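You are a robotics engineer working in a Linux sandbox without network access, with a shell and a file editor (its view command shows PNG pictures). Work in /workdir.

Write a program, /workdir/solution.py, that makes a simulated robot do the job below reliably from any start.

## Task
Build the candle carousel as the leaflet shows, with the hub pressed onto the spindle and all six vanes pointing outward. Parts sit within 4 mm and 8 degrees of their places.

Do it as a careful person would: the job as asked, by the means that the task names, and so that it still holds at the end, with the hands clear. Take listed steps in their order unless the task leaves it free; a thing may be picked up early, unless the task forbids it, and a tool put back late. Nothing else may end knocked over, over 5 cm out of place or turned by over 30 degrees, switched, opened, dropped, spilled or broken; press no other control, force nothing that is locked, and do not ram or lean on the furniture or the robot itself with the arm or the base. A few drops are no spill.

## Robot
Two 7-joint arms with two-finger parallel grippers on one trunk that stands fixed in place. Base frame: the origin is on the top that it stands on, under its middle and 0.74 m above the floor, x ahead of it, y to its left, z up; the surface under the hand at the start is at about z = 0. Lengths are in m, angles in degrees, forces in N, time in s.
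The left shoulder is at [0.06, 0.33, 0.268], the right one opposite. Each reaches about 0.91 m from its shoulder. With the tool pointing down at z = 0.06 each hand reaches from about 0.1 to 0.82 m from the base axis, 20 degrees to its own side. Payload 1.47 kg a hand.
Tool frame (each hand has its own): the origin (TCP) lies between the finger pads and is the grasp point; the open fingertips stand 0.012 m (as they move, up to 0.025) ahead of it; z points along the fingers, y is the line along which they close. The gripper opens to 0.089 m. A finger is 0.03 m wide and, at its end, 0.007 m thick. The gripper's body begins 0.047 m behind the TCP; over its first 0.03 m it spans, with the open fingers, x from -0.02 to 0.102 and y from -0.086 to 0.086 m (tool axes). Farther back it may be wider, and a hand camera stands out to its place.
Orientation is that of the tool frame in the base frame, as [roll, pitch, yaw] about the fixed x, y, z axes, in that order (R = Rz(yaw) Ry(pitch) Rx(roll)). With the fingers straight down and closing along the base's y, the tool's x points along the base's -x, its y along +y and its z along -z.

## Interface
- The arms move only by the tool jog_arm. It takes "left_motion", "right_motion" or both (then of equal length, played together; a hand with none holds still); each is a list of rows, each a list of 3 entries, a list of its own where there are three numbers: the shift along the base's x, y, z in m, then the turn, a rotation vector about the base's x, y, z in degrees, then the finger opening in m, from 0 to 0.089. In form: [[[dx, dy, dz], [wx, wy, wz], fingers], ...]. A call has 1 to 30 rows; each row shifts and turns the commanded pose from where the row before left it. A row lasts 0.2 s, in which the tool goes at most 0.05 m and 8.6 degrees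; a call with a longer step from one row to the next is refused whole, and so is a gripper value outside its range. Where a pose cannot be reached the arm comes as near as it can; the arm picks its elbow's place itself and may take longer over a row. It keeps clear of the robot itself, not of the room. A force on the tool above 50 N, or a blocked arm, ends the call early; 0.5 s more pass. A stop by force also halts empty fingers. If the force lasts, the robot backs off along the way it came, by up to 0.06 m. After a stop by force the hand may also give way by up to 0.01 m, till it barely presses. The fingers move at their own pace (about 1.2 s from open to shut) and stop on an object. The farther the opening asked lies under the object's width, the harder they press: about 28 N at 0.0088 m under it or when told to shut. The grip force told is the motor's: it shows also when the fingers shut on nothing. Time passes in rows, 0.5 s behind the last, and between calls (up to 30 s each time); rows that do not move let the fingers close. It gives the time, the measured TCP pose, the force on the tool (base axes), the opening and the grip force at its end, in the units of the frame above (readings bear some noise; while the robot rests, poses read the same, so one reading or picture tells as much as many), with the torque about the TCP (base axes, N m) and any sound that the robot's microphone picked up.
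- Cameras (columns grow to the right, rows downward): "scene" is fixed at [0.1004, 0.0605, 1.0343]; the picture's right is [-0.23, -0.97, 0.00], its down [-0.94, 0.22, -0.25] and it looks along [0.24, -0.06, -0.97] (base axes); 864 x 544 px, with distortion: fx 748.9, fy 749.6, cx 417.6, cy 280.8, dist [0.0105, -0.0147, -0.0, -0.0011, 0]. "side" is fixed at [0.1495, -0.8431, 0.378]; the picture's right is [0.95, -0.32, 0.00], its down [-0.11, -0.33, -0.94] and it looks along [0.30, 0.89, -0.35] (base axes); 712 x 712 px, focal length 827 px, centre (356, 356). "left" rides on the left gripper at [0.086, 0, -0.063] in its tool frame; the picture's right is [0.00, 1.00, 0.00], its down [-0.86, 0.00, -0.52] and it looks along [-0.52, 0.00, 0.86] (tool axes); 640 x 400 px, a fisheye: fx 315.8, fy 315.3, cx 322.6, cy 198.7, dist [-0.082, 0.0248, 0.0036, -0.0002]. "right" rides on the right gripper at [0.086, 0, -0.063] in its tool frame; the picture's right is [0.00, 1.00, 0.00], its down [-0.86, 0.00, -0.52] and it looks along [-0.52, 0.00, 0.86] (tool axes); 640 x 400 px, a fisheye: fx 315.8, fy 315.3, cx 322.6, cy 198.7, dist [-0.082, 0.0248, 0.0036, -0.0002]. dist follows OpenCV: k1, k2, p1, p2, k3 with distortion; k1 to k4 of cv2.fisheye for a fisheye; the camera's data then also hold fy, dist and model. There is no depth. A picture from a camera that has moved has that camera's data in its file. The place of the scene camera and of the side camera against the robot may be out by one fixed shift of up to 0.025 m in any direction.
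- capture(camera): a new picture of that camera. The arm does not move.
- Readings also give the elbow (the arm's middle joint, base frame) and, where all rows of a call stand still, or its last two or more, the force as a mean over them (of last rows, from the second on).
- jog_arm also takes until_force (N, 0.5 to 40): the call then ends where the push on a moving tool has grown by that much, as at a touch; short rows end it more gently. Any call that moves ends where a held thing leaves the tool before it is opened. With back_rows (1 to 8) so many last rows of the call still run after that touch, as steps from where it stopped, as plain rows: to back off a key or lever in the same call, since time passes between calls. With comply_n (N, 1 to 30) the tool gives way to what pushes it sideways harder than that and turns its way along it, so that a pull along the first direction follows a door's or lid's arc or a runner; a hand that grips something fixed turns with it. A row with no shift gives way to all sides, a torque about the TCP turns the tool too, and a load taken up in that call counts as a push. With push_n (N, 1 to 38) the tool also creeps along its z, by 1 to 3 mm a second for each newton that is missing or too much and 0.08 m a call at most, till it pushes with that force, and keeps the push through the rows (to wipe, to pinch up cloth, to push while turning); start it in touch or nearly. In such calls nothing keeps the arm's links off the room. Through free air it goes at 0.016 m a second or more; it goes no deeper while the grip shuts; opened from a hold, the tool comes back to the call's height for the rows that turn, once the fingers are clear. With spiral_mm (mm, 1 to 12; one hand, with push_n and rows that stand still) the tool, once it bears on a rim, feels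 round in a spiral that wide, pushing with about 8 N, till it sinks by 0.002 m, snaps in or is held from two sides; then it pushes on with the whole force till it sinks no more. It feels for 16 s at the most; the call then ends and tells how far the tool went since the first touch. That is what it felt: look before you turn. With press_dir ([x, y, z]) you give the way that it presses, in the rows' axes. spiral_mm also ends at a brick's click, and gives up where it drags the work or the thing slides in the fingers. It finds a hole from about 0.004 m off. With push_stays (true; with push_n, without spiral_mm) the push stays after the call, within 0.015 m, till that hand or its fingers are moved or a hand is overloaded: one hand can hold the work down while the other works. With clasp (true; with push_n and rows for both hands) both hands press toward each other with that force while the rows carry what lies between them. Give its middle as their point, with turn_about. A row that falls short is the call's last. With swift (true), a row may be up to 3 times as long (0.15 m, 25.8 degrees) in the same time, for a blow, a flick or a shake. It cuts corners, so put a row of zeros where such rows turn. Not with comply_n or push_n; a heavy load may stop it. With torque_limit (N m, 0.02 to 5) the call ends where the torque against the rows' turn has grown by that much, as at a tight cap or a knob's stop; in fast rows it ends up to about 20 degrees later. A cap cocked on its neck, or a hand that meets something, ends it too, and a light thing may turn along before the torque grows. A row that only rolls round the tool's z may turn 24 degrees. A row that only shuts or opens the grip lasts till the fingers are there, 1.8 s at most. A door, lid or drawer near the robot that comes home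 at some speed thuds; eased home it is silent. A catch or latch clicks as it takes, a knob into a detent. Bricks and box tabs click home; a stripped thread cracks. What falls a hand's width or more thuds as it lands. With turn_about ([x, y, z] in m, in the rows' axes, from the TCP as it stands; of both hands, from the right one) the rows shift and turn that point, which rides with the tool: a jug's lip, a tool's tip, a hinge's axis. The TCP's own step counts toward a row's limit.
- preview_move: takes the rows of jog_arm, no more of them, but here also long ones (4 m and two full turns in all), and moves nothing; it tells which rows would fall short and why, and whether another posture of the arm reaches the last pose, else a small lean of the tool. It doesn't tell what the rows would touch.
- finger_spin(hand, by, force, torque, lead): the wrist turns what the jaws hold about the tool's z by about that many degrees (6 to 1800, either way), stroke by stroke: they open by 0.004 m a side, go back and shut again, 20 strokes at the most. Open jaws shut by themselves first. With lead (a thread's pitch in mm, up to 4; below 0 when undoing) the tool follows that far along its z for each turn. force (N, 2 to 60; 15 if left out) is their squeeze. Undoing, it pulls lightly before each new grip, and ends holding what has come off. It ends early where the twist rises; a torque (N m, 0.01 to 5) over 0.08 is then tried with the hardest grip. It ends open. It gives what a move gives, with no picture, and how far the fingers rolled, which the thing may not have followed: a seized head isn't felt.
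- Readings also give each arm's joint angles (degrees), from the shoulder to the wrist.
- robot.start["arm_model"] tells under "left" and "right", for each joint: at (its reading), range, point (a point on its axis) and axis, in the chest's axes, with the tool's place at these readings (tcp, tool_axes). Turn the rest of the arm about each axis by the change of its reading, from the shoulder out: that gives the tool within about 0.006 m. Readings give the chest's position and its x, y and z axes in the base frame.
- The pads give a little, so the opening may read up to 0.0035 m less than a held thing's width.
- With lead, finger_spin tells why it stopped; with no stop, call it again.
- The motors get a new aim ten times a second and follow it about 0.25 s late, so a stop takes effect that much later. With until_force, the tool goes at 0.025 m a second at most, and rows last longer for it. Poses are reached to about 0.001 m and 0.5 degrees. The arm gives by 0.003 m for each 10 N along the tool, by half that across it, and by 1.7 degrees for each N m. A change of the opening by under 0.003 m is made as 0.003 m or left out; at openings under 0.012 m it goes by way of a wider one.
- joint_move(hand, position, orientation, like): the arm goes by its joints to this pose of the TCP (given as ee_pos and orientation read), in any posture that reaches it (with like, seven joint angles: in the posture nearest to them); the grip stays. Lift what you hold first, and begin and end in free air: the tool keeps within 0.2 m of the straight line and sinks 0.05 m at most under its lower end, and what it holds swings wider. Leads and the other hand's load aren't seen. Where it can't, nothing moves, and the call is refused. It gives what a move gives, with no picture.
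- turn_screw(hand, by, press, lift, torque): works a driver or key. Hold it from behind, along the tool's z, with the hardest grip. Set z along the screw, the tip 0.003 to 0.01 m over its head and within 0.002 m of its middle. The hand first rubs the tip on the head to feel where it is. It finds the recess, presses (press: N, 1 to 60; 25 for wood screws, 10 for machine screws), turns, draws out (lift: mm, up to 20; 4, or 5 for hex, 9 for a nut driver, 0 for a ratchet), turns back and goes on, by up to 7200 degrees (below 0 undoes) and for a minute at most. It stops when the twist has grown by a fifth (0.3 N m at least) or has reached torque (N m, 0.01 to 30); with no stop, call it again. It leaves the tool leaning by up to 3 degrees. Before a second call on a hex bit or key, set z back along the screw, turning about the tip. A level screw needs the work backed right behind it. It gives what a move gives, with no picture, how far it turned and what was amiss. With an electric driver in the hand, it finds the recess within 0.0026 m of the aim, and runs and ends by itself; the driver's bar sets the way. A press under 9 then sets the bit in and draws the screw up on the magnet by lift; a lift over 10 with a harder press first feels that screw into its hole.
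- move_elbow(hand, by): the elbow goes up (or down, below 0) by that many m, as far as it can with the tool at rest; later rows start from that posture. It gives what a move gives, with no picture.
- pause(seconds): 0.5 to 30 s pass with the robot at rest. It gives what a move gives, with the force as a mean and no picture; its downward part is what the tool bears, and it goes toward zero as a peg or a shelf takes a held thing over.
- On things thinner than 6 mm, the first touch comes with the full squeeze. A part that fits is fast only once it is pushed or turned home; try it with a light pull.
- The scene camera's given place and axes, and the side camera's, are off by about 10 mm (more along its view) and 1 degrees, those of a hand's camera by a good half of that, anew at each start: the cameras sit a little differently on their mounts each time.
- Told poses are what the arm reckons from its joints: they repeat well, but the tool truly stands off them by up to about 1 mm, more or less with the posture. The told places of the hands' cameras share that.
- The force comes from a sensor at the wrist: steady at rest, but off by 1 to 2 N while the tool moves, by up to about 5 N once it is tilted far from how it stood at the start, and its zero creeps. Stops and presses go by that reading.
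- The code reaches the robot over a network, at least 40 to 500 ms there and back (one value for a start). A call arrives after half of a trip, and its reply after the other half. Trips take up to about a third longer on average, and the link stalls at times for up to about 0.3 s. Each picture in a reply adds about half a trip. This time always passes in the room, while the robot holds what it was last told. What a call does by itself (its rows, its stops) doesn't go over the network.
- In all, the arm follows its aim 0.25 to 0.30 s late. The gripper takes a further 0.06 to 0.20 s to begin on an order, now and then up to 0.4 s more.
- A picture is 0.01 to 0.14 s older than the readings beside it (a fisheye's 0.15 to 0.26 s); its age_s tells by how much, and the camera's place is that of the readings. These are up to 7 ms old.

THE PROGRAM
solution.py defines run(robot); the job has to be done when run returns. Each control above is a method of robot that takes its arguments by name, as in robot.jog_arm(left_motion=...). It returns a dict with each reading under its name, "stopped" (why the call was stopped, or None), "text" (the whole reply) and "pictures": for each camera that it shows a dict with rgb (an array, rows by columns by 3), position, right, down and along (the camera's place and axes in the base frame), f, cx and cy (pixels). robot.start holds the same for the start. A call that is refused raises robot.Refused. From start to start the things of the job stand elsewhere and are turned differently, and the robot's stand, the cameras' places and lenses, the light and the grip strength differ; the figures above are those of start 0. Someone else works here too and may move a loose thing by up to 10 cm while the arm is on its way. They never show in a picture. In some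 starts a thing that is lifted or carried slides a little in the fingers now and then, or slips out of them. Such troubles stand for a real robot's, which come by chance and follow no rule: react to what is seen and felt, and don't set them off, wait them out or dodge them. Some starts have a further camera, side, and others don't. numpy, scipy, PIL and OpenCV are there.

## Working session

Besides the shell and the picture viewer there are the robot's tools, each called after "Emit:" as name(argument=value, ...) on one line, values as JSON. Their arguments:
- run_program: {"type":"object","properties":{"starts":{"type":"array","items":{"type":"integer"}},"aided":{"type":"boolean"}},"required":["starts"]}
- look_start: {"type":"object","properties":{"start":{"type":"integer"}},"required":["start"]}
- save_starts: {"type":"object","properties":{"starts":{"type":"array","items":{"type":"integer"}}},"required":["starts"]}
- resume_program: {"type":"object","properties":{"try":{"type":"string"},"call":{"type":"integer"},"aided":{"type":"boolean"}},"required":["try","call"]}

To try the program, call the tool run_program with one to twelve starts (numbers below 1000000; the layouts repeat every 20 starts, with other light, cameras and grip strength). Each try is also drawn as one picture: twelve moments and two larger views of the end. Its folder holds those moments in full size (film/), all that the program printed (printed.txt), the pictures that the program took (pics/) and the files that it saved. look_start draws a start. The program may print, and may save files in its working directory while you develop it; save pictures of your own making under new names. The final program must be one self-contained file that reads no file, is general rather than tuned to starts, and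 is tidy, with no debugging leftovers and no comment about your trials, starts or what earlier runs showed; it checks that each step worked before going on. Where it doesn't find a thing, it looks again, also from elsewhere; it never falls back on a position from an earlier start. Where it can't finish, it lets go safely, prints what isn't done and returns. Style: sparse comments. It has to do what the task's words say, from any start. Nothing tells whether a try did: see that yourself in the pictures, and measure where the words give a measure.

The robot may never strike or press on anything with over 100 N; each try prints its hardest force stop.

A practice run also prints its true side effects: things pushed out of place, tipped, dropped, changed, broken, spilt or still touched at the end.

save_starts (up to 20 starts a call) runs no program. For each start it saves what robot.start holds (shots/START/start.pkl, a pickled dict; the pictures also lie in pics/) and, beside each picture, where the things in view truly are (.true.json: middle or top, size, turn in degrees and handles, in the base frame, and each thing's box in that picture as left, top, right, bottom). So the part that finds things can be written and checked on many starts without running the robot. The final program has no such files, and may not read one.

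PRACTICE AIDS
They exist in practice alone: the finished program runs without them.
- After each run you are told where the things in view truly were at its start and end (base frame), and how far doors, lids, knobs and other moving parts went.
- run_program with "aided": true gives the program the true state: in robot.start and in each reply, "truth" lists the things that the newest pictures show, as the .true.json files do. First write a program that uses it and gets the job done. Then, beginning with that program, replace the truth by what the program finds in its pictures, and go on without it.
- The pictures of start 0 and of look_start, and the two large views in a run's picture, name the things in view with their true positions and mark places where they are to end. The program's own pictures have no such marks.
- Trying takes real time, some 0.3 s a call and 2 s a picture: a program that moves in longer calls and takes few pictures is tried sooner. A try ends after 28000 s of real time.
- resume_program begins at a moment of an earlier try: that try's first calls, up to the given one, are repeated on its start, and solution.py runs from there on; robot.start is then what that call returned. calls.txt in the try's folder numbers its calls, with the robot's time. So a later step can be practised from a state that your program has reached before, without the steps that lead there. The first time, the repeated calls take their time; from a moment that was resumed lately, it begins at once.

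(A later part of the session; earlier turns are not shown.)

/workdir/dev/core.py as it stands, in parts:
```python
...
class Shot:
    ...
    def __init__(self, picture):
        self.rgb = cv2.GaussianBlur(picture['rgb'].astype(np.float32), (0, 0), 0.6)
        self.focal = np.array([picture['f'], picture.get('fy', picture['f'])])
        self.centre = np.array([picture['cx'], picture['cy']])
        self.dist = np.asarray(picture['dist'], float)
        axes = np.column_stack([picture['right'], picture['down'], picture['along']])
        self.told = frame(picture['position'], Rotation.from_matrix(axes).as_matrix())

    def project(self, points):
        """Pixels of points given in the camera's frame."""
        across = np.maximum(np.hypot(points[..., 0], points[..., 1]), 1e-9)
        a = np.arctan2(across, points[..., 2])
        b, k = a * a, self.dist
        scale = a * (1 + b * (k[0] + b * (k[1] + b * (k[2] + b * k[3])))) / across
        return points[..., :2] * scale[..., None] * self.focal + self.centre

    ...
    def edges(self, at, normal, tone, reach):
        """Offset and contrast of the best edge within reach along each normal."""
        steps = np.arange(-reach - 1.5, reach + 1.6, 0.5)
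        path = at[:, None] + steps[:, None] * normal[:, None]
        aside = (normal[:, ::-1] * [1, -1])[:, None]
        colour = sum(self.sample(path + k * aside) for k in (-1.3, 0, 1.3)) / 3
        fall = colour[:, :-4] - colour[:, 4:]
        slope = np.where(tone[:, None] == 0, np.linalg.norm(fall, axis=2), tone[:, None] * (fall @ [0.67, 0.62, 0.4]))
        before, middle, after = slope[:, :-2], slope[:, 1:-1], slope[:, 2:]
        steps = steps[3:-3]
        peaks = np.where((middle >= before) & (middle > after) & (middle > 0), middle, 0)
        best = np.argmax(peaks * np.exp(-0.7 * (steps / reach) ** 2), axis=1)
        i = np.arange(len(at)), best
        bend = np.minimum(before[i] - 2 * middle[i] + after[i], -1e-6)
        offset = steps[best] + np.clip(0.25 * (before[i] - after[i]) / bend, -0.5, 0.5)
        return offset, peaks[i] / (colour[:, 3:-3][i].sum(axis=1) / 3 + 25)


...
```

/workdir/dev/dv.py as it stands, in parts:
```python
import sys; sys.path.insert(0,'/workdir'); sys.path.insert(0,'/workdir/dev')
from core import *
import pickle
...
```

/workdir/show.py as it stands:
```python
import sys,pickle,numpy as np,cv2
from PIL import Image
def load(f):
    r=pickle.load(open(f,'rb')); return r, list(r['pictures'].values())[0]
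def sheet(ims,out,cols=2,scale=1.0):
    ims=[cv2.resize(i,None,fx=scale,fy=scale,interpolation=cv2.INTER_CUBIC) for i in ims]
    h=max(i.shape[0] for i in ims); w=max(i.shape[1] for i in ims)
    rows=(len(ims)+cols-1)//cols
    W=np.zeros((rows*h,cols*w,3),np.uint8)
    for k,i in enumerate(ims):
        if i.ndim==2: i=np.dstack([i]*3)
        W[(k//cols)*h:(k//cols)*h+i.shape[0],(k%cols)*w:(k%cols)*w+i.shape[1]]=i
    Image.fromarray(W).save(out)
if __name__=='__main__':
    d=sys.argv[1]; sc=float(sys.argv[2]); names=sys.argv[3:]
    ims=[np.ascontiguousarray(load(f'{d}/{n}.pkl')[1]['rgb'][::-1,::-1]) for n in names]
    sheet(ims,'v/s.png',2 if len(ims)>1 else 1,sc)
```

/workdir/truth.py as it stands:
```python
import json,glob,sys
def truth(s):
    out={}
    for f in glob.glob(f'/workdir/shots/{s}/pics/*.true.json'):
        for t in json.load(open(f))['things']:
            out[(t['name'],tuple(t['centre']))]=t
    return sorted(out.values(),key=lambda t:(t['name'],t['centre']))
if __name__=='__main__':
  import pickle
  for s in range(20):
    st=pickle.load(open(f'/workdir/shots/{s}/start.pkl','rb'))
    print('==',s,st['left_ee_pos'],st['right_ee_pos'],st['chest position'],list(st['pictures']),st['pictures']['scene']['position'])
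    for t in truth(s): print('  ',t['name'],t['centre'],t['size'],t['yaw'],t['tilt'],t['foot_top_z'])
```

View /workdir/v/s.png

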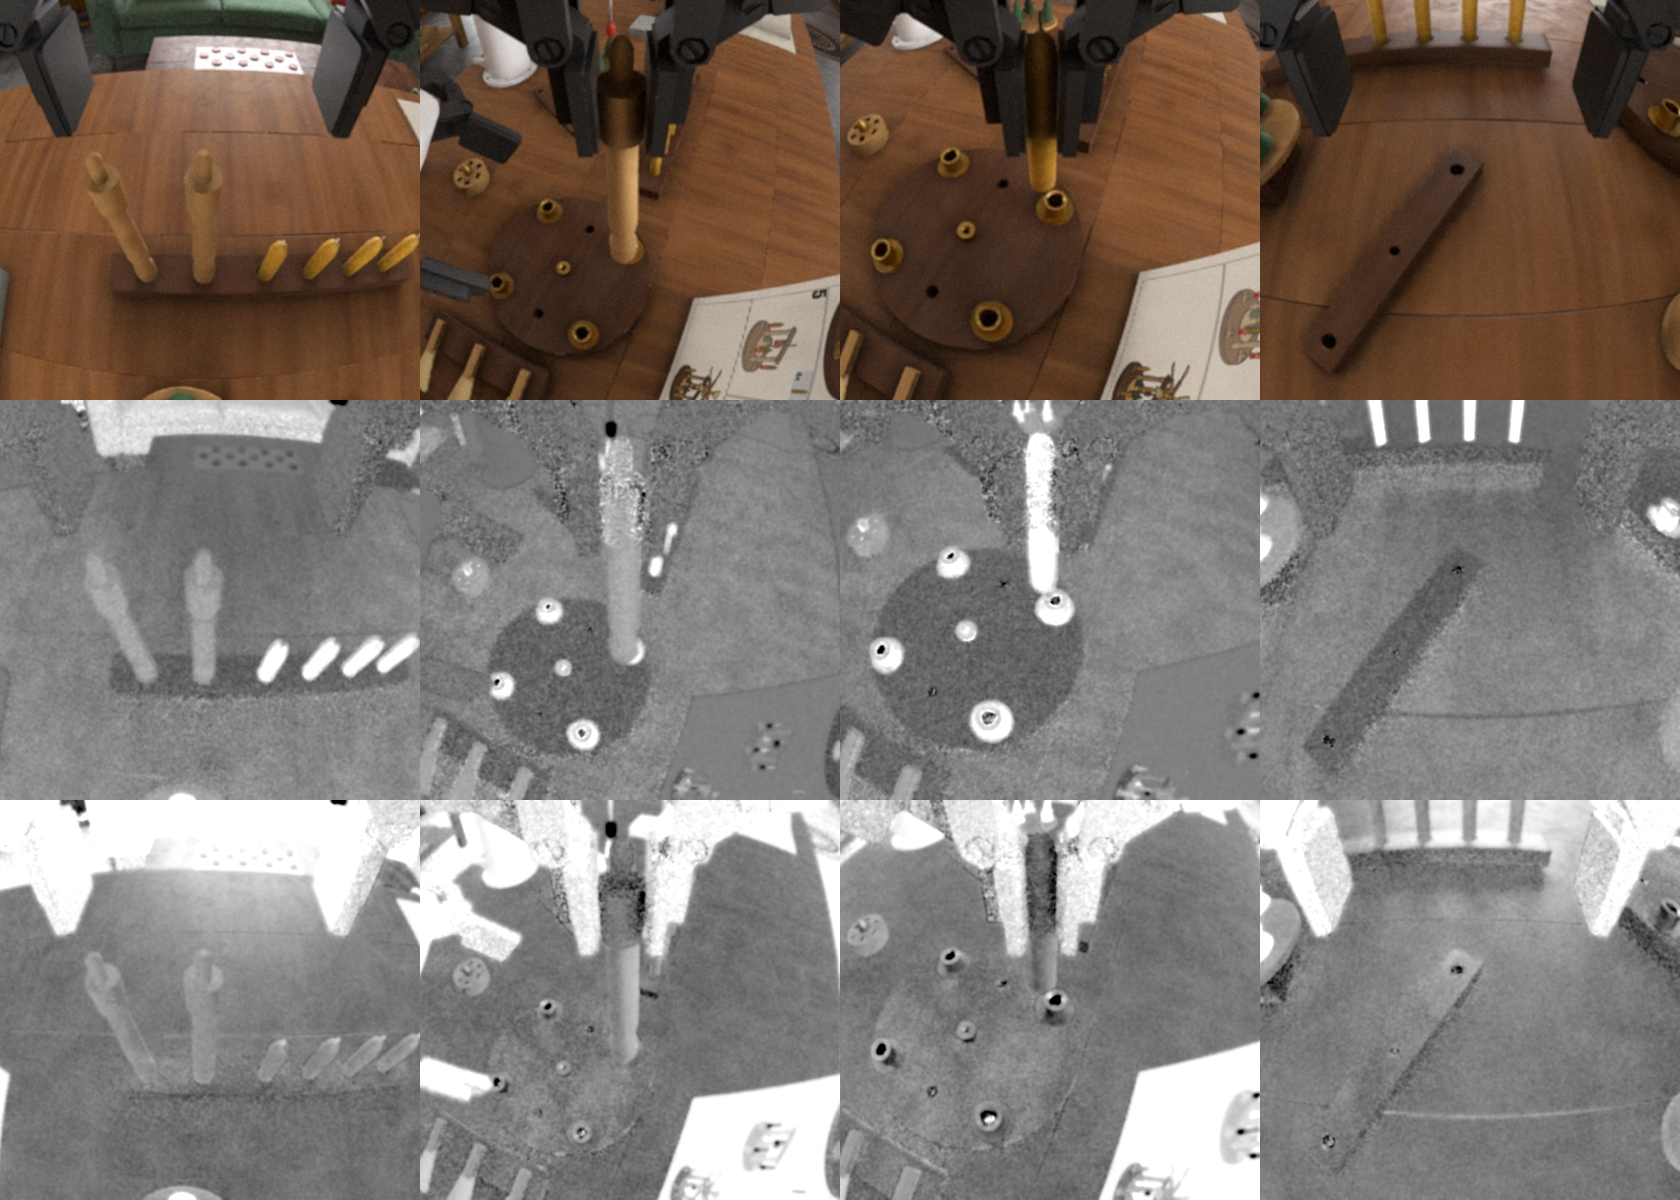

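```bash
cd /workdir; df -h . | tail -1; cp dev/core.py dev/core_v0.py; sed -i 's/^from core import/from core_v0 import/' dev/dv.py; mkdir -p src; cat > src/a_core.py <<'E'
"""Builds the candle carousel: pillars, tree spindle, bridge, tapers, hub and vanes, in the leaflet's order."""
import cv2
import numpy as np
from scipy.spatial.transform import Rotation

MM = 0.001
X, Y, Z = np.eye(3)


# ---------------------------------------------------------------- geometry

def frame(at=(0, 0, 0), axes=None):
    T = np.eye(4)
    T[:3, 3] = at
    if axes is not None:
        T[:3, :3] = axes
    return T


def turn(vector):
    """Rotation matrix of a rotation vector in degrees."""
    return cv2.Rodrigues(np.radians(np.asarray(vector, float)))[0]


def turn_of(axes):
    return Rotation.from_matrix(axes).as_rotvec(degrees=True)


def swing(a, b):
    """Rotation vector of the shortest turn from direction a to direction b."""
    axis = np.cross(a, b)
    return unit(axis) * np.degrees(np.arctan2(np.linalg.norm(axis), np.dot(a, b)))


def inverse(T):
    return frame(-T[:3, :3].T @ T[:3, 3], T[:3, :3].T)


def apply(T, points):
    return np.asarray(points) @ T[:3, :3].T + T[:3, 3]


def nudge(x):
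    """Frame of a shift x[:3] in mm and a turn x[3:6] in degrees."""
    return frame(np.asarray(x[:3]) * MM, turn(x[3:6]))


def spin(angle):
    return frame(axes=turn(Z * angle))


def raised(T, height):
    return frame(Z * height) @ T


def unit(v):
    return v / np.maximum(np.linalg.norm(v, axis=-1, keepdims=True), 1e-12)


def wrap(angle, period=360.0):
    return (angle + period / 2) % period - period / 2


def heading(v):
    return float(np.degrees(np.arctan2(v[1], v[0])))


def level(angle):
    return np.array([np.cos(np.radians(angle)), np.sin(np.radians(angle)), 0.0])


def apart(A, B):
    return float(np.linalg.norm(A[:3, 3] - B[:3, 3]))


def lean(T):
    return float(np.linalg.norm(swing(T[:3, 2], Z)))


# ---------------------------------------------------------------- shapes (given in mm)
# An outline has rows of: point, step along the edge, outward direction, tone.
# A tone weighs how the inside differs from the outside: brighter, yellower, or either way in brightness.

BRIGHT, DARK = (1, 0, 0), (-1, 0, 0)
BRASS, WAX, PALE, WALNUT, RED = (0.8, 0.3, 0), (0.2, 0.6, 0), (0.1, 1.5, 0.25), (0, -1.2, 0.5), (0, -0.4, 0)
EITHER = (0, 0, 1)


def outline(points, steps, outward, tone):
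    return np.column_stack(np.broadcast_arrays(points * MM, steps * MM, outward, np.array(tone, float)))


def circle(radius, z, at=(0, 0), count=24):
    a = np.arange(count) * 2 * np.pi / count
    return np.column_stack([np.cos(a), np.sin(a), 0 * a]) * radius + [*at, z]


def ring(radius, z, tone, at=(0, 0), count=24):
    out = circle(1, 0, count=count)
    return outline(circle(radius, z, at, count), np.cross(Z, out) * 2 * np.pi * radius / count, out, tone)


def line(a, b, outward, tone, count=6):
    a, b = np.array(a, float), np.array(b, float)
    share = (np.arange(count)[:, None] + 0.5) / count
    return outline(a + share * (b - a), (b - a) / count, np.array(outward, float), tone)


def flanks(eye, profile, tone, pitch=5.0):
    """Both silhouette lines of an upright turned shape with a profile of (z, radius) sections."""
    e, rows = eye / MM, []
    for (z0, r0), (z1, r1) in zip(profile, profile[1:]):
        reach = r0 + (r1 - r0) * (e[2] - z0) / (z1 - z0)
        half = np.degrees(np.arccos(np.clip(reach / np.hypot(e[0], e[1]), -1, 1)))
        for out in (level(heading(e) - half), level(heading(e) + half)):
            rows.append(line(out * r0 + Z * z0, out * r1 + Z * z1, out, tone, int(np.ceil((z1 - z0) / pitch))))
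    return np.vstack(rows)


def arc(eye, radius, z, side, tone, count=8, width=65):
    """The stretch of a circle that faces the eye (side 1) or faces away from it (side -1)."""
    out = side * np.array([level(heading(eye) + a) for a in np.linspace(-width, width, count)])
    return outline(out * radius + Z * z, np.cross(Z, out) * radius * np.radians(2 * width) / count, out, tone)


# A solid is convex and has rows of a normal and an offset, with normal . p + offset <= 0 inside.

def block(low, high):
    return np.column_stack([np.vstack([np.eye(3), -np.eye(3)]), np.r_[np.negative(high), low] * MM])


def post(low, high, at=(0, 0)):
    (z0, r0), (z1, r1) = low, high
    normals = circle(1, (r0 - r1) / (z1 - z0), count=14)
    sides = np.column_stack([normals, -(normals @ [*at, z0] + 0.974 * r0) * MM])
    return np.vstack([sides, [0, 0, 1, -z1 * MM], [0, 0, -1, z0 * MM]])


def placed(solids, T):
    back = inverse(T)
    return [solid @ back for solid in solids]


def hidden(eye, points, solids):
    """Which points lie behind one of the solids, seen from the eye."""
    out = np.zeros(len(points), bool)
    for solid in solids:
        start = solid[:, :3] @ eye + solid[:, 3] + 0.3 * MM
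        rate = (points - eye) @ solid[:, :3].T
        cross = -start / np.where(np.abs(rate) < 1e-9, 1e-9, rate)
        enter = np.where(rate <= -1e-9, cross, 0).max(axis=1)
        leave = np.where(rate > -1e-9, cross, 1).min(axis=1)
        out |= enter < np.minimum(leave, 1)
    return out


def balls(points, radius):
    """Rows of a centre and a radius: the room that a thing takes up."""
    return np.column_stack([points, np.full(len(points), radius)]) * MM


def probes(inside, outside, bright=0.0, yellow=0.0):
    """Rows of two points and the weights that scale the step in colour between them to about one."""
    inside, outside = np.broadcast_arrays(np.atleast_2d(inside), np.atleast_2d(outside))
    return np.column_stack([inside * MM, outside * MM, np.tile([bright, yellow], (len(inside), 1))])


def stem_probes(heights, offset, **step):
    return np.vstack([probes([0, 0, z], circle(offset, z, count=4), **step) for z in heights])
E
cat > src/b_parts.py <<'E'


# ---------------------------------------------------------------- the hand and the parts

DOWN = np.diag([-1.0, 1.0, -1.0])
MOUNT = frame([0.0863, 0, -0.0631], turn(Y * -31.13) @ turn(Z * 90))


def fingertip(gap):
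    """How far the fingertips stand ahead of the TCP at an opening, both in mm."""
    return np.sqrt(51 ** 2 - (gap / 2 - 10.5) ** 2) - 27.7


def finger_outline(gap):
    tip, rows = fingertip(gap), []
    for s in (-1, 1):
        y = s * (gap / 2 + 0.2)
        rows += [line((-15, y, tip - 22), (-15, y, tip - 3), (0, -s, 0), DARK, 10),
                 line((-12, y, tip + 0.3), (12, y, tip + 0.3), (0, -s, 1), DARK, 10),
                 line((15, y + s * 3, tip - 0.15), (15, y + s * 6, tip - 0.15), Z, DARK, 4),
                 line((15, y + s * 7.1, tip - 9), (15, y + s * 7.1, tip - 1), Y * s, DARK, 6)]
    return np.vstack(rows)


def finger_solids(gap):
    tip, solids = fingertip(gap), []
    for s in (-1, 1):
        for width, inner, outer, end in ((15.5, -0.6, 8.5, tip + 1.5), (12, 0, 17, tip - 6), (19, 1, 26, -14), (19, 1, 50, -28)):
            low, high = sorted([s * (gap / 2 + inner), s * (gap / 2 + outer)])
            solids.append(block((-width, low, -80), (width, high, end)))
    return solids


def hand_boxes(gap):
    """Low and high corners of the boxes that hold the fingers, gripper, camera and wrist."""
    tip, h = fingertip(gap) + 1, gap / 2
    return np.array([[(-15, -h - 7, -22), (15, h + 7, tip)], [(-10, -h - 15, -22), (10, h + 15, tip - 8)],
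                     [(-18, -h - 32, -40), (18, h + 32, -18)], [(-22, -h - 46, -77), (22, h + 46, -40)],
                     [(-48, -58, -130), (48, 58, -77)], [(60, -20, -90), (104, 20, -45)],
                     [(30, -12, -135), (90, 12, -70)], [(-62, -62, -310), (62, 62, -130)]]) * MM


def hold(at, tilt=0.0, yaw=0.0):
    """A tool pose in a part's frame: the camera is on the part's -x side at yaw 0, and tilt lowers it."""
    return frame(np.array(at) * MM, turn(Z * yaw) @ turn(Y * -tilt) @ DOWN)


def lying(z, pitch=90.0):
    return frame(Z * z * MM, turn(Y * pitch))


class Base:
    name, turns = 'base', range(0, 180, 3)
    rests = [frame()]
    spread = (4, 4, 0.5, 0.1, 0.1, 3)
    top, hole, bearing, cup_rim = 22, 62, 32.5, 40
    cups = [level(a)[:2] * 82 for a in (45, 135, 225, 315)]
    edges = np.vstack([ring(102, 22, WALNUT, count=60), ring(8.1, 32.5, BRASS)]
                      + [ring(5.1, 22, DARK, (x, 0), 16) for x in (-62, 62)]
                      + [ring(r, z, BRASS, c) for c in cups for r, z in ((17.05, 25.6), (10.1, 40.1))])
    solids = [post((0, 102), (22, 102))] + [post((22, 10.1), (40, 10.1), c) for c in cups]
    room = np.vstack([balls(circle(90, 11, count=30), 12), balls(circle(62, 11, count=20), 11)]
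                     + [balls([[*c, 28]], 15) for c in cups])
    marks = np.vstack([probes(circle(13, 26, c, 6), circle(23, 22, c, 6), yellow=2) for c in cups]
                      + [probes(circle(5, 32, count=4), circle(16, 22, count=4), yellow=2)]
                      + [probes([x, 0, 22], circle(10, 22, (x, 0), 4), bright=-2) for x in (-62, 62)])

    @staticmethod
    def outline(eye):
        return Base.edges


class Pillar:
    name, turns = 'pillar', [0]
    rests = [frame(Z * 5 * MM)]
    spread = (4, 4, 0.5, 1, 1, 0)
    width, opening, symmetry = 18, 38, 15
    holds = [hold((0, 0, 157))]
    shaft = [(41, 7.0), (52, 7.6), (68, 8.4), (85, 7.9), (100, 7.4), (116, 6.95), (130, 6.8)]
    solids = [post((0, 4.6), (15, 4.6)), post((15, 9), (35, 9)), post((35, 6.8), (137, 6.8)),
              post((137, 9), (160, 9)), post((160, 3.8), (174, 3.4))]
    room = balls([[0, 0, z] for z in range(6, 172, 11)], 9)
    marks = stem_probes(range(35, 166, 13), 17, yellow=6)

    @staticmethod
    def outline(eye):
        return np.vstack([flanks(eye, [(16, 9), (34, 9)], PALE), flanks(eye, Pillar.shaft, PALE, 8),
                          flanks(eye, [(138, 9), (159, 9)], PALE, 3), flanks(eye, [(161, 3.95), (171, 3.95), (177, 2.3)], PALE, 3),
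                          arc(eye, 9, 15, 1, PALE), arc(eye, 9, 160, -1, PALE, 10), arc(eye, 9, 160, 1, EITHER),
                          arc(eye, 2.3, 177.3, -1, PALE, 4)])


class Taper:
    name, turns = 'taper', [0]
    rests = [frame(Z * 4 * MM)]
    spread = (4, 4, 0.5, 1.5, 1.5, 0)
    width, opening, symmetry = 14, 32, 15
    holds = [hold((0, 0, 60), tilt) for tilt in (10, 20, 30)]
    solids = [post((0, 6.8), (68, 6.8)), post((68, 6.8), (79, 2.5))]
    room = balls([[0, 0, z] for z in range(6, 82, 9)], 7)
    marks = stem_probes(range(30, 75, 8), 14, yellow=1.5)

    @staticmethod
    def outline(eye):
        return np.vstack([flanks(eye, [(2, 7), (67, 7), (74, 5.3), (79, 2.3)], WAX, 3.5),
                          arc(eye, 6.7, 0.7, 1, WAX, 10), arc(eye, 2, 79.5, -1, WAX, 4)])


class Spindle:
    name, turns = 'spindle', [0]
    rests = [frame(Z * 4 * MM)]
    spread = (4, 4, 0.5, 1.5, 1.5, 0)
    width, opening, symmetry = 5, 30, 15
    length = 220
    holds = [hold((0, 0, 196))]
    solids = [post((29, 44), (35, 44)), post((108, 7.7), (132, 7.7)), post((35, 2.5), (219, 2.5))]
    trees = [post((35, 42), (95, 28))]
    room = np.vstack([balls(circle(36, 34, count=14), 9), balls(circle(27, 58, count=8), 14), balls(circle(27, 82, count=8), 10),
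                      balls([[0, 0, z] for z in (112, 128)], 9), balls([[0, 0, z] for z in (3, 15, *range(140, 220, 7))], 4)])
    marks = np.vstack([probes(circle(40, 35, count=16), circle(50, 35, count=16), bright=2, yellow=2),
                       stem_probes((112, 120, 128), 15, yellow=-1.5)])

    @staticmethod
    def outline(eye):
        return np.vstack([arc(eye, 44.7, 30.5, 1, BRIGHT, 20, 80), arc(eye, 44.7, 34, -1, BRIGHT, 20, 80),
                          flanks(eye, [(110, 8), (130, 8)], RED, 2),
                          arc(eye, 7, 108, 1, RED), arc(eye, 7, 132, -1, RED),
                          flanks(eye, [(170, 2.4), (218, 2.4)], EITHER, 4), arc(eye, 2, 219.5, -1, EITHER, 3)])


class Bridge:
    name, turns = 'bridge', range(0, 180, 3)
    rests = [frame()]
    spread = (4, 4, 0.4, 0.2, 0.2, 4)
    width, opening, symmetry = 22, 44, 180
    holds = [hold((-32, 0, 26))]
    edges = np.vstack([ring(4, 12, DARK, (x, 0), 20) for x in (-62, 62)] + [ring(2.5, 12, DARK, count=16)]
                      + [line((-74, 11 * s, 12), (74, 11 * s, 12), Y * s, WALNUT, 20) for s in (-1, 1)]
                      + [line((76 * s, -9, 12), (76 * s, 9, 12), X * s, WALNUT, 4) for s in (-1, 1)])
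    solids = [block((-76, -11, 0), (76, 11, 12))]
    room = balls([[x, y, 6] for x in range(-70, 71, 10) for y in (-5, 5)], 7)
    marks = np.vstack([probes([x, 0, 12], [[x - 9, 0, 12], [x + 9, 0, 12], [x, 7, 12], [x, -7, 12]], bright=-2.5) for x in (-62, 0, 62)]
                      + [probes([x, 5 * s, 12], [x, 20 * s, 6], yellow=-7) for x in (-70, -45, -20, 20, 45, 70) for s in (-1, 1)])

    @staticmethod
    def outline(eye):
        return Bridge.edges


class Hub:
    name, turns = 'hub', range(0, 60, 6)
    rests = [frame()]
    spread = (4, 4, 0.4, 0.2, 0.2, 6)
    width, opening, symmetry = 56, 80, 60
    top, socket = 24, 19
    holds = [hold((0, 0, 24), 0, yaw) for yaw in (0, 20, 40)]
    edges = np.vstack([ring(28.05, 24, BRIGHT, count=48)]
                      + [line(c + 3.7 * u - 2.6 * v, c + 3.7 * u + 2.6 * v, u, DARK, 3)
                         for a in range(0, 360, 60) for c in [level(a) * 19 + Z * 23.3]
                         for b in range(a, a + 360, 90) for u, v in [(level(b), level(b + 90))]])
    solids = [post((0, 28), (23.2, 28)), post((24, 8.5), (33, 8.5)), post((33, 8.5), (41, 4))]
    room = np.vstack([balls(circle(17, 12, count=10), 13), balls([[0, 0, 32]], 9)])
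    marks = np.vstack([probes(circle(19, 23, count=6), circle(19, 24, count=12)[1::2], bright=-1.5),
                       probes(circle(19, 23, count=6), circle(26, 24, count=6), bright=-1.5),
                       probes(circle(24, 24, count=12)[1::2], circle(44, 12, count=12)[1::2], bright=2.5),
                       probes([0, 0, 30], circle(19, 24, count=12)[1::4], yellow=3)])

    @staticmethod
    def outline(eye):
        return Hub.edges


class Vane:
    """Its frame lies on the peg's axis under the stem, with x toward the blade's tip."""
    name, turns = 'vane', range(0, 360, 5)
    rests = [frame(Z * 28.5 * MM, turn(Y * 2.5))]
    spread = (4, 4, 1, 1.5, 1.5, 4)
    width, opening, symmetry = 10, 28, 360
    peg = 20
    holds = [hold((22, 0, 24.5))]
    blade = frame(Z * 5 * MM, turn(X * 25))
    solids = [block((-5, -5, 0), (42, 5, 10))] + placed([block((37, -9, -1), (95, 9, 1))], blade)
    room = np.vstack([balls([[x, 0, 5] for x in range(0, 42, 8)], 6), balls([[0, 0, -6], [0, 0, -15]], 5),
                      balls(apply(blade, np.array([[48, 0, 0], [62, 7, 0], [62, -7, 0], [76, 11, 0], [76, -11, 0],
                                                   [88, 14, 0], [88, 0, 0], [88, -14, 0]]) * MM) / MM, 8)])
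    marks = np.vstack([probes([x, 0, 10], [[x, -15, 8], [x, 15, 8]], bright=2) for x in (0, 10, 20, 30)]
                      + [probes([0, 0, 10], [-15, 0, 8], bright=2)]
                      + [probes([x, s * (w - 5), 5 + s * 0.45 * (w - 5)], [x, s * (w + 7), 5 + s * 0.45 * w], bright=1.6)
                         for x, w in ((50, 11.5), (65, 14.5), (78, 17), (88, 19)) for s in (-1, 1)]
                      + [probes([91, y, 5 + 0.45 * y], [102, y, 5 + 0.45 * y], bright=1.6) for y in (-10, 0, 10)])

    @staticmethod
    def outline(eye):
        e, across, up = eye / MM, Vane.blade[:3, 1], Vane.blade[:3, 2]
        rows = []
        for s in (-1, 1):
            z = 0 if s * e[1] > 5 else 10
            rows.append(line((-3, 5.1 * s, z), (34, 5.1 * s, z), Y * s + Z * (z - 5) / 5, BRIGHT, 10))
            face = Z * 5 + up * (-0.9 if s * (e - X * 65) @ across > 16 else 0.9)
            rows.append(line(face + X * 39 + across * s * 10.1, face + X * 89 + across * s * 21.6, across * s, BRIGHT, 14))
        face = Z * 5 + up * (-0.9 if e[0] > 96 else 0.9)
        rows.append(line(face + X * 96.1 - across * 17, face + X * 96.1 + across * 17, X, BRIGHT, 10))
        z = 0 if e[0] < -5 else 10
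        rows.append(line((-5, -4, z), (-5, 4, z), -X, BRIGHT, 5))
        rows.append(line((42.2, -4, 10), (42.2, 4, 10), X, EITHER, 5))
        return np.vstack(rows)
E
cat > src/c_vision.py <<'E'


# ---------------------------------------------------------------- pictures

class Shot:
    """A hand camera's picture with its lens, the pose that the robot told and the fingers' opening."""

    def __init__(self, picture, gap):
        raw = picture['rgb'].astype(np.float32)
        self.rgb = cv2.GaussianBlur(raw, (0, 0), 0.6)
        logs = np.log(cv2.GaussianBlur(raw, (0, 0), 1.0) + 6)
        self.tones = np.dstack([logs[..., :2].mean(axis=2), logs @ np.float32([-1, 2, -1])])
        self.focal = np.array([picture['f'], picture.get('fy', picture['f'])])
        self.centre = np.array([picture['cx'], picture['cy']])
        self.dist = np.asarray(picture['dist'], float)
        axes = np.column_stack([picture['right'], picture['down'], picture['along']])
        self.told = frame(picture['position'], Rotation.from_matrix(axes).as_matrix())
        self.tool = self.told @ inverse(MOUNT)
        self.gap = gap
        self.fingers = placed(finger_solids(gap), self.tool)
        self.correct(frame())

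    def correct(self, fix):
        self.pose = self.told @ fix
        self.view = inverse(self.pose)

    def project(self, points):
        """Pixels of points given in the camera's frame."""
        across = np.maximum(np.hypot(points[..., 0], points[..., 1]), 1e-9)
        a = np.arctan2(across, points[..., 2])
        b, k = a * a, self.dist
        scale = a * (1 + b * (k[0] + b * (k[1] + b * (k[2] + b * k[3])))) / across
        return points[..., :2] * scale[..., None] * self.focal + self.centre

    def covers(self, pixels, margin=4):
        height, width = self.rgb.shape[:2]
        u, v = pixels[..., 0], pixels[..., 1]
        return ((u > margin) & (u < width - 1 - margin) & (v > margin) & (v < height - 1 - margin)
                & (np.linalg.norm(pixels - self.centre, axis=-1) < 0.485 * width - margin))

    @staticmethod
    def sample(image, pixels):
        pixels = pixels.astype(np.float32)
        return cv2.remap(image, pixels[..., 0], pixels[..., 1], cv2.INTER_LINEAR, borderMode=cv2.BORDER_REPLICATE)

    def layer(self, grid, z, image):
        """The picture laid onto a grid at one height; not a number where it shows nothing of it."""
        points = grid + Z * z
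        pixels = self.project(apply(self.view, points))
        sparse = points[::3, ::3]
        behind = hidden(self.pose[:3, 3], sparse.reshape(-1, 3), self.fingers).reshape(sparse.shape[:2])
        behind = behind.repeat(3, 0).repeat(3, 1)[:grid.shape[0], :grid.shape[1]]
        out = self.sample(image, pixels)
        out[behind | ~self.covers(pixels)] = np.nan
        return out

    def trace(self, rows, T):
        """Pixels, steps along the edge and outward normals of an outline whose frame is T in the camera's."""
        at = self.project(apply(T, rows[:, :3]))
        along = self.project(apply(T, rows[:, :3] + 0.1 * rows[:, 3:6])) - at
        out = self.project(apply(T, rows[:, :3] + 1e-4 * rows[:, 6:9])) - at
        normal = unit(along)[:, ::-1] * [1, -1]
        span = np.clip(4 * np.linalg.norm(along, axis=1, keepdims=True), 1.0, 3.5)
        return at, unit(along) * span, normal * np.where(np.sum(normal * out, axis=1) < 0, -1, 1)[:, None]

    def slopes(self, at, along, normal, tone, reach):
        """Offsets along each normal, and how steeply the colour falls there as the tone asks."""
        steps = np.arange(-reach - 1.5, reach + 1.6, 0.5)
        path = at[:, None] + steps[:, None] * normal[:, None]
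        colour = sum(self.sample(self.rgb, path + k * along[:, None]) for k in (-1, -0.5, 0, 0.5, 1)) / 5
        mean = colour.mean(axis=1, keepdims=True) + 12
        fall = colour[:, :-4] - colour[:, 4:]
        bright, yellow = fall.sum(axis=2) / mean.sum(axis=2), (fall / mean) @ [-1, 2, -1]
        return steps[2:-2], tone[:, :1] * bright + tone[:, 1:2] * yellow + tone[:, 2:] * np.abs(bright)

    def edges(self, at, along, normal, tone, reach):
        """Offset and contrast of the best edge within reach along each normal."""
        steps, slope = self.slopes(at, along, normal, tone, reach)
        steps, before, middle, after = steps[1:-1], slope[:, :-2], slope[:, 1:-1], slope[:, 2:]
        peaks = np.where((middle >= before) & (middle > after) & (middle > 0), middle, 0)
        best = np.argmax(peaks * np.exp(-0.7 * (steps / reach) ** 2), axis=1)
        i = np.arange(len(at)), best
        bend = np.minimum(before[i] - 2 * middle[i] + after[i], -1e-6)
        return steps[best] + np.clip(0.25 * (before[i] - after[i]) / bend, -0.5, 0.5), peaks[i]


class Fit:
    """Robust least-squares match of outlines to pictures.

    A view is (shot, place, shape, solids): place(x) is the shape's frame in the camera's, shape(eye) is its
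    outline and the solids, in its frame, may hide it. x has a prior about zero; a spread of zero fixes it.
    """

    def __init__(self, views, spread, start=None, reaches=(6, 4, 2.5, 2)):
        self.views, spread = views, np.asarray(spread, float)
        self.x = np.zeros(len(spread)) if start is None else np.array(start, float)
        free = np.flatnonzero(spread)
        # The last unknown lets all edges lie a little out or in, as blur and shading make them.
        prior = np.diag(np.r_[spread[free], 0.15] ** -2.0)
        self.error = spread.copy()
        for reach in reaches:
            self.marks = [self.measure(view, reach) for view in views]
            trust = np.concatenate([mark[3] for mark in self.marks])
            miss = self.misses(self.x)
            slopes = np.column_stack([(self.misses(self.x + 0.01 * e) - miss) / 0.01 for e in np.eye(len(spread))[free]]
                                     + [np.ones(len(miss))])
            step = np.zeros(len(prior))
            for width in np.array([1.0, 0.7, 0.5, 0.45, 0.45, 0.45]) * reach:
                weight = 2.5 * trust / (1 + ((miss + slopes @ step) / width) ** 2) ** 2
                normal = slopes.T @ (slopes * weight[:, None]) + prior
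                step = -np.linalg.solve(normal, slopes.T @ (weight * miss) + prior @ np.r_[self.x[free], 0])
            self.x[free] += step[:-1]
            self.error[free] = np.sqrt(np.diag(np.linalg.inv(normal)))[:-1]
        self.good = (np.abs(miss + slopes @ step) < 1.0) & (trust > 0.3)
        self.count = int(self.good.sum())
        self.score = self.count / max(len(self.good), 20)

    def measure(self, view, reach):
        shot, place, shape, solids = view
        T = place(self.x)
        eye = inverse(T)[:3, 3]
        rows = shape(eye)
        at, along, normal = shot.trace(rows, T)
        seen = np.flatnonzero(shot.covers(at) & ~hidden(eye, rows[:, :3], solids))
        if not len(seen):
            return rows[seen, :3], at[seen], normal[seen], np.zeros(0)
        offset, contrast = shot.edges(at[seen], along[seen], normal[seen], rows[seen, 9:], reach)
        return rows[seen, :3], at[seen] + offset[:, None] * normal[seen], normal[seen], np.clip((contrast - 0.03) / 0.12, 0, 1)

    def misses(self, x):
        return np.concatenate([np.sum((shot.project(apply(place(x), points)) - found) * normal, axis=1)
                               for (shot, place, _, _), (points, found, normal, _) in zip(self.views, self.marks)])


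def likeliest(shot, rows, frames, count=3):
    """Indices of the frames (in the camera's) at which an outline best lies on the picture's edges."""
    scores = []
    for T in frames:
        at, _, normal = shot.trace(rows, T)
        ends = shot.sample(shot.tones, np.stack([at - 2.5 * normal, at + 2.5 * normal], axis=1))
        fall = ends[:, 0] - ends[:, 1]
        slope = np.sum(fall * rows[:, 9:11], axis=1) + rows[:, 11] * np.abs(fall[:, 0])
        scores.append(np.mean(np.clip(slope, -0.1, 0.35) * shot.covers(at)))
    return np.argsort(scores)[::-1][:count]


def search(shots, kind, rest, turns, low, high, count=8, cell=2 * MM):
    """The best-scoring places of a part that rests in a given way between two corners of the table."""
    pad = int(np.ceil(np.abs(apply(rest, kind.marks[:, :6].reshape(-1, 3))[:, :2]).max() * 1.42 / cell)) + 1
    size = np.ceil((np.array(high) - low) / cell).astype(int)
    xs, ys = (low[k] + cell * np.arange(-pad, size[k] + pad) for k in (0, 1))
    grid = np.stack(np.broadcast_arrays(xs[:, None], ys[None], 0.0), axis=-1)
    layers = {}

    def window(k, point, weights):
        key = k, round(point[2] / cell)
        if key not in layers:
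            layers[key] = shots[k].layer(grid, key[1] * cell, shots[k].tones)
        if key + weights not in layers:
            layers[key + weights] = layers[key] @ np.float32(weights)
        i, j = pad + np.round(point[:2] / cell).astype(int)
        return layers[key + weights][i:i + size[0], j:j + size[1]]

    best, best_turn = np.full(size, -1, np.float32), np.zeros(size)
    for angle in turns:
        T = spin(angle) @ rest
        total, seen = np.zeros(size, np.float32), np.zeros(size, np.float32)
        for inside, outside, weights in zip(apply(T, kind.marks[:, :3]), apply(T, kind.marks[:, 3:6]), kind.marks[:, 6:]):
            for k in range(len(shots)):
                step = window(k, inside, tuple(weights)) - window(k, outside, tuple(weights))
                valid = step == step
                np.add(total, np.clip(step, -0.5, 1), out=total, where=valid)
                seen += valid
        score = total / np.maximum(seen, 0.85 * len(kind.marks))
        best_turn[score > best] = angle
        best = np.maximum(best, score)
    found = []
    for _ in range(count):
        i, j = np.unravel_index(np.argmax(best), best.shape)
        found.append((float(best[i, j]), frame(grid[i + pad, j + pad]) @ spin(best_turn[i, j]) @ rest))
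        best[max(i - 10, 0):i + 11, max(j - 10, 0):j + 11] = -1
    return found
E
cat > dev/t2.py <<'E'
import sys,time,pickle; sys.path.insert(0,'/workdir')
src=''.join(open(f'/workdir/src/{n}.py').read() for n in ('a_core','b_parts','c_vision'))
exec(src)
from truth import truth
from show import sheet
np.set_printoptions(precision=2,suppress=True,linewidth=200)
print(MOUNT)
def finger_cal(s):
    rows=finger_outline(s.gap); back=inverse(MOUNT)
    shifts=np.array([[x,y,z,0,0,0] for z in range(-28,29,4) for x in np.arange(-12,12.1,1.5) for y in np.arange(-12,12.1,1.5)],float)
    idx=likeliest(s,rows,[frame(-x[:3]*MM)@back for x in shifts],4)
    fits=[Fit([(s,lambda x:inverse(MOUNT@nudge(x)),lambda e:rows,[])],[10,10,20,.3,.3,.3],shifts[i],(4,3,2,2)) for i in idx]
    return max(fits,key=lambda f:f.count)
names={Base:'carousel base',Pillar:'pillar',Taper:'beeswax taper',Spindle:'tree spindle',Bridge:'top bridge',Hub:'vane hub',Vane:'vane'}
for n in map(int,sys.argv[1:]):
    st=pickle.load(open(f'shots/{n}/start.pkl','rb')); S=[]
    for h in ('left','right'):
        s=Shot(st['pictures'][h],st[h+'_finger_gap']/MM); t=time.time(); f=finger_cal(s); s.correct(nudge(f.x)); S.append(s)
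        print(n,h,f.x,round(f.score,2),round(time.time()-t,1))
    T=truth(n)
    for K in names:
        t=time.time(); out=[]
        for sc,P in search(S,K,K.rests[0],K.turns,(0.08,-0.45),(0.52,0.45),7):
            c=apply(P,[[0.045,0,0]] if K is Vane else [[0,0,0]])[0]
            d=min(np.linalg.norm(c[:2]-q['centre'][:2]) for q in T if q['name']==names[K])
            out.append(f'{sc:.2f}'+(f'({d*1e3:.0f})' if d<0.02 else 'x'))
        print('  ',K.name,' '.join(out),round(time.time()-t,1))
E
python3 dev/t2.py 0 3 6
```

```text
/dev/vda        252G  1.7G   80G   3% /
[[ 0.   -0.86 -0.52  0.09]
 [ 1.    0.    0.    0.  ]
 [ 0.   -0.52  0.86 -0.06]
 [ 0.    0.    0.    1.  ]]
0 left [-2.04  0.86 -0.24 -0.04 -0.04 -0.27] 0.63 0.5
0 right [ 0.3  -1.8  20.09 -0.15 -0.13 -0.11] 0.9 0.5
   base 0.87(2) 0.51x 0.42x 0.38x 0.37x 0.36x 0.36x 0.7
   pillar 0.75x 0.55x 0.53x 0.53x 0.52x 0.50(9) 0.48(1) 0.5
   taper 0.78(4) 0.76(3) 0.73(3) 0.72(4) 0.64x 0.35x 0.31x 0.2
   spindle 0.69(2) 0.41x 0.37x 0.36x 0.34x 0.33x 0.33x 0.2
   bridge 0.70(2) 0.44x 0.44x 0.44x 0.43x 0.43x 0.42x 0.4
   hub 0.39x 0.37x 0.36x 0.35x 0.34x 0.34x 0.33x 0.3
   vane 1.00(3) 1.00(3) 1.00(1) 1.00(1) 0.99(3) 0.98(1) 0.83x 1.0
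3 left [ 4.61 -3.19 -8.77 -0.07 -0.06 -0.2 ] 0.65 0.5
3 right [ 1.75 -9.79 -9.97 -0.08 -0.1  -0.82] 0.9 0.5
   base 0.86(1) 0.48x 0.45x 0.40x 0.39x 0.37x 0.33x 0.7
   pillar 0.78(15) 0.77(18) 0.71(13) 0.67(9) 0.64x 0.59x 0.55x 0.4
   taper 0.73(4) 0.72(2) 0.69x 0.65x 0.63(4) 0.59(4) 0.43x 0.2
   spindle 0.77(5) 0.41x 0.39x 0.35x 0.31x 0.30x 0.29x 0.2
   bridge 0.48x 0.47x 0.46x 0.46x 0.45x 0.44x 0.44x 0.4
   hub 0.50x 0.42x 0.41x 0.41x 0.39x 0.38x 0.38x 0.3
   vane 1.00(3) 1.00(4) 1.00(4) 1.00(1) 0.75(4) 0.71x 0.71(19) 1.0
6 left [-8.25  7.34 -7.33 -0.08  0.05  0.1 ] 0.7 0.5
6 right [-2.3  -0.99 10.85 -0.    0.03 -0.01] 0.92 0.5
   base 0.89(1) 0.50x 0.41x 0.39x 0.37x 0.36x 0.36x 0.7
   pillar 0.67x 0.60x 0.59(5) 0.56x 0.55x 0.54x 0.53x 0.4
   taper 0.72(2) 0.70(2) 0.67(4) 0.66(3) 0.65x 0.43x 0.32x 0.2
   spindle 0.51(4) 0.43x 0.40x 0.32x 0.32x 0.31x 0.30x 0.2
   bridge 0.57x 0.52x 0.52x 0.51x 0.50x 0.50x 0.49x 0.4
   hub 0.60x 0.41x 0.40x 0.39x 0.38x 0.37x 0.34x 0.2
   vane 1.00(3) 1.00(1) 1.00(3) 1.00(3) 0.81(8) 0.79x 0.73x 0.9
```

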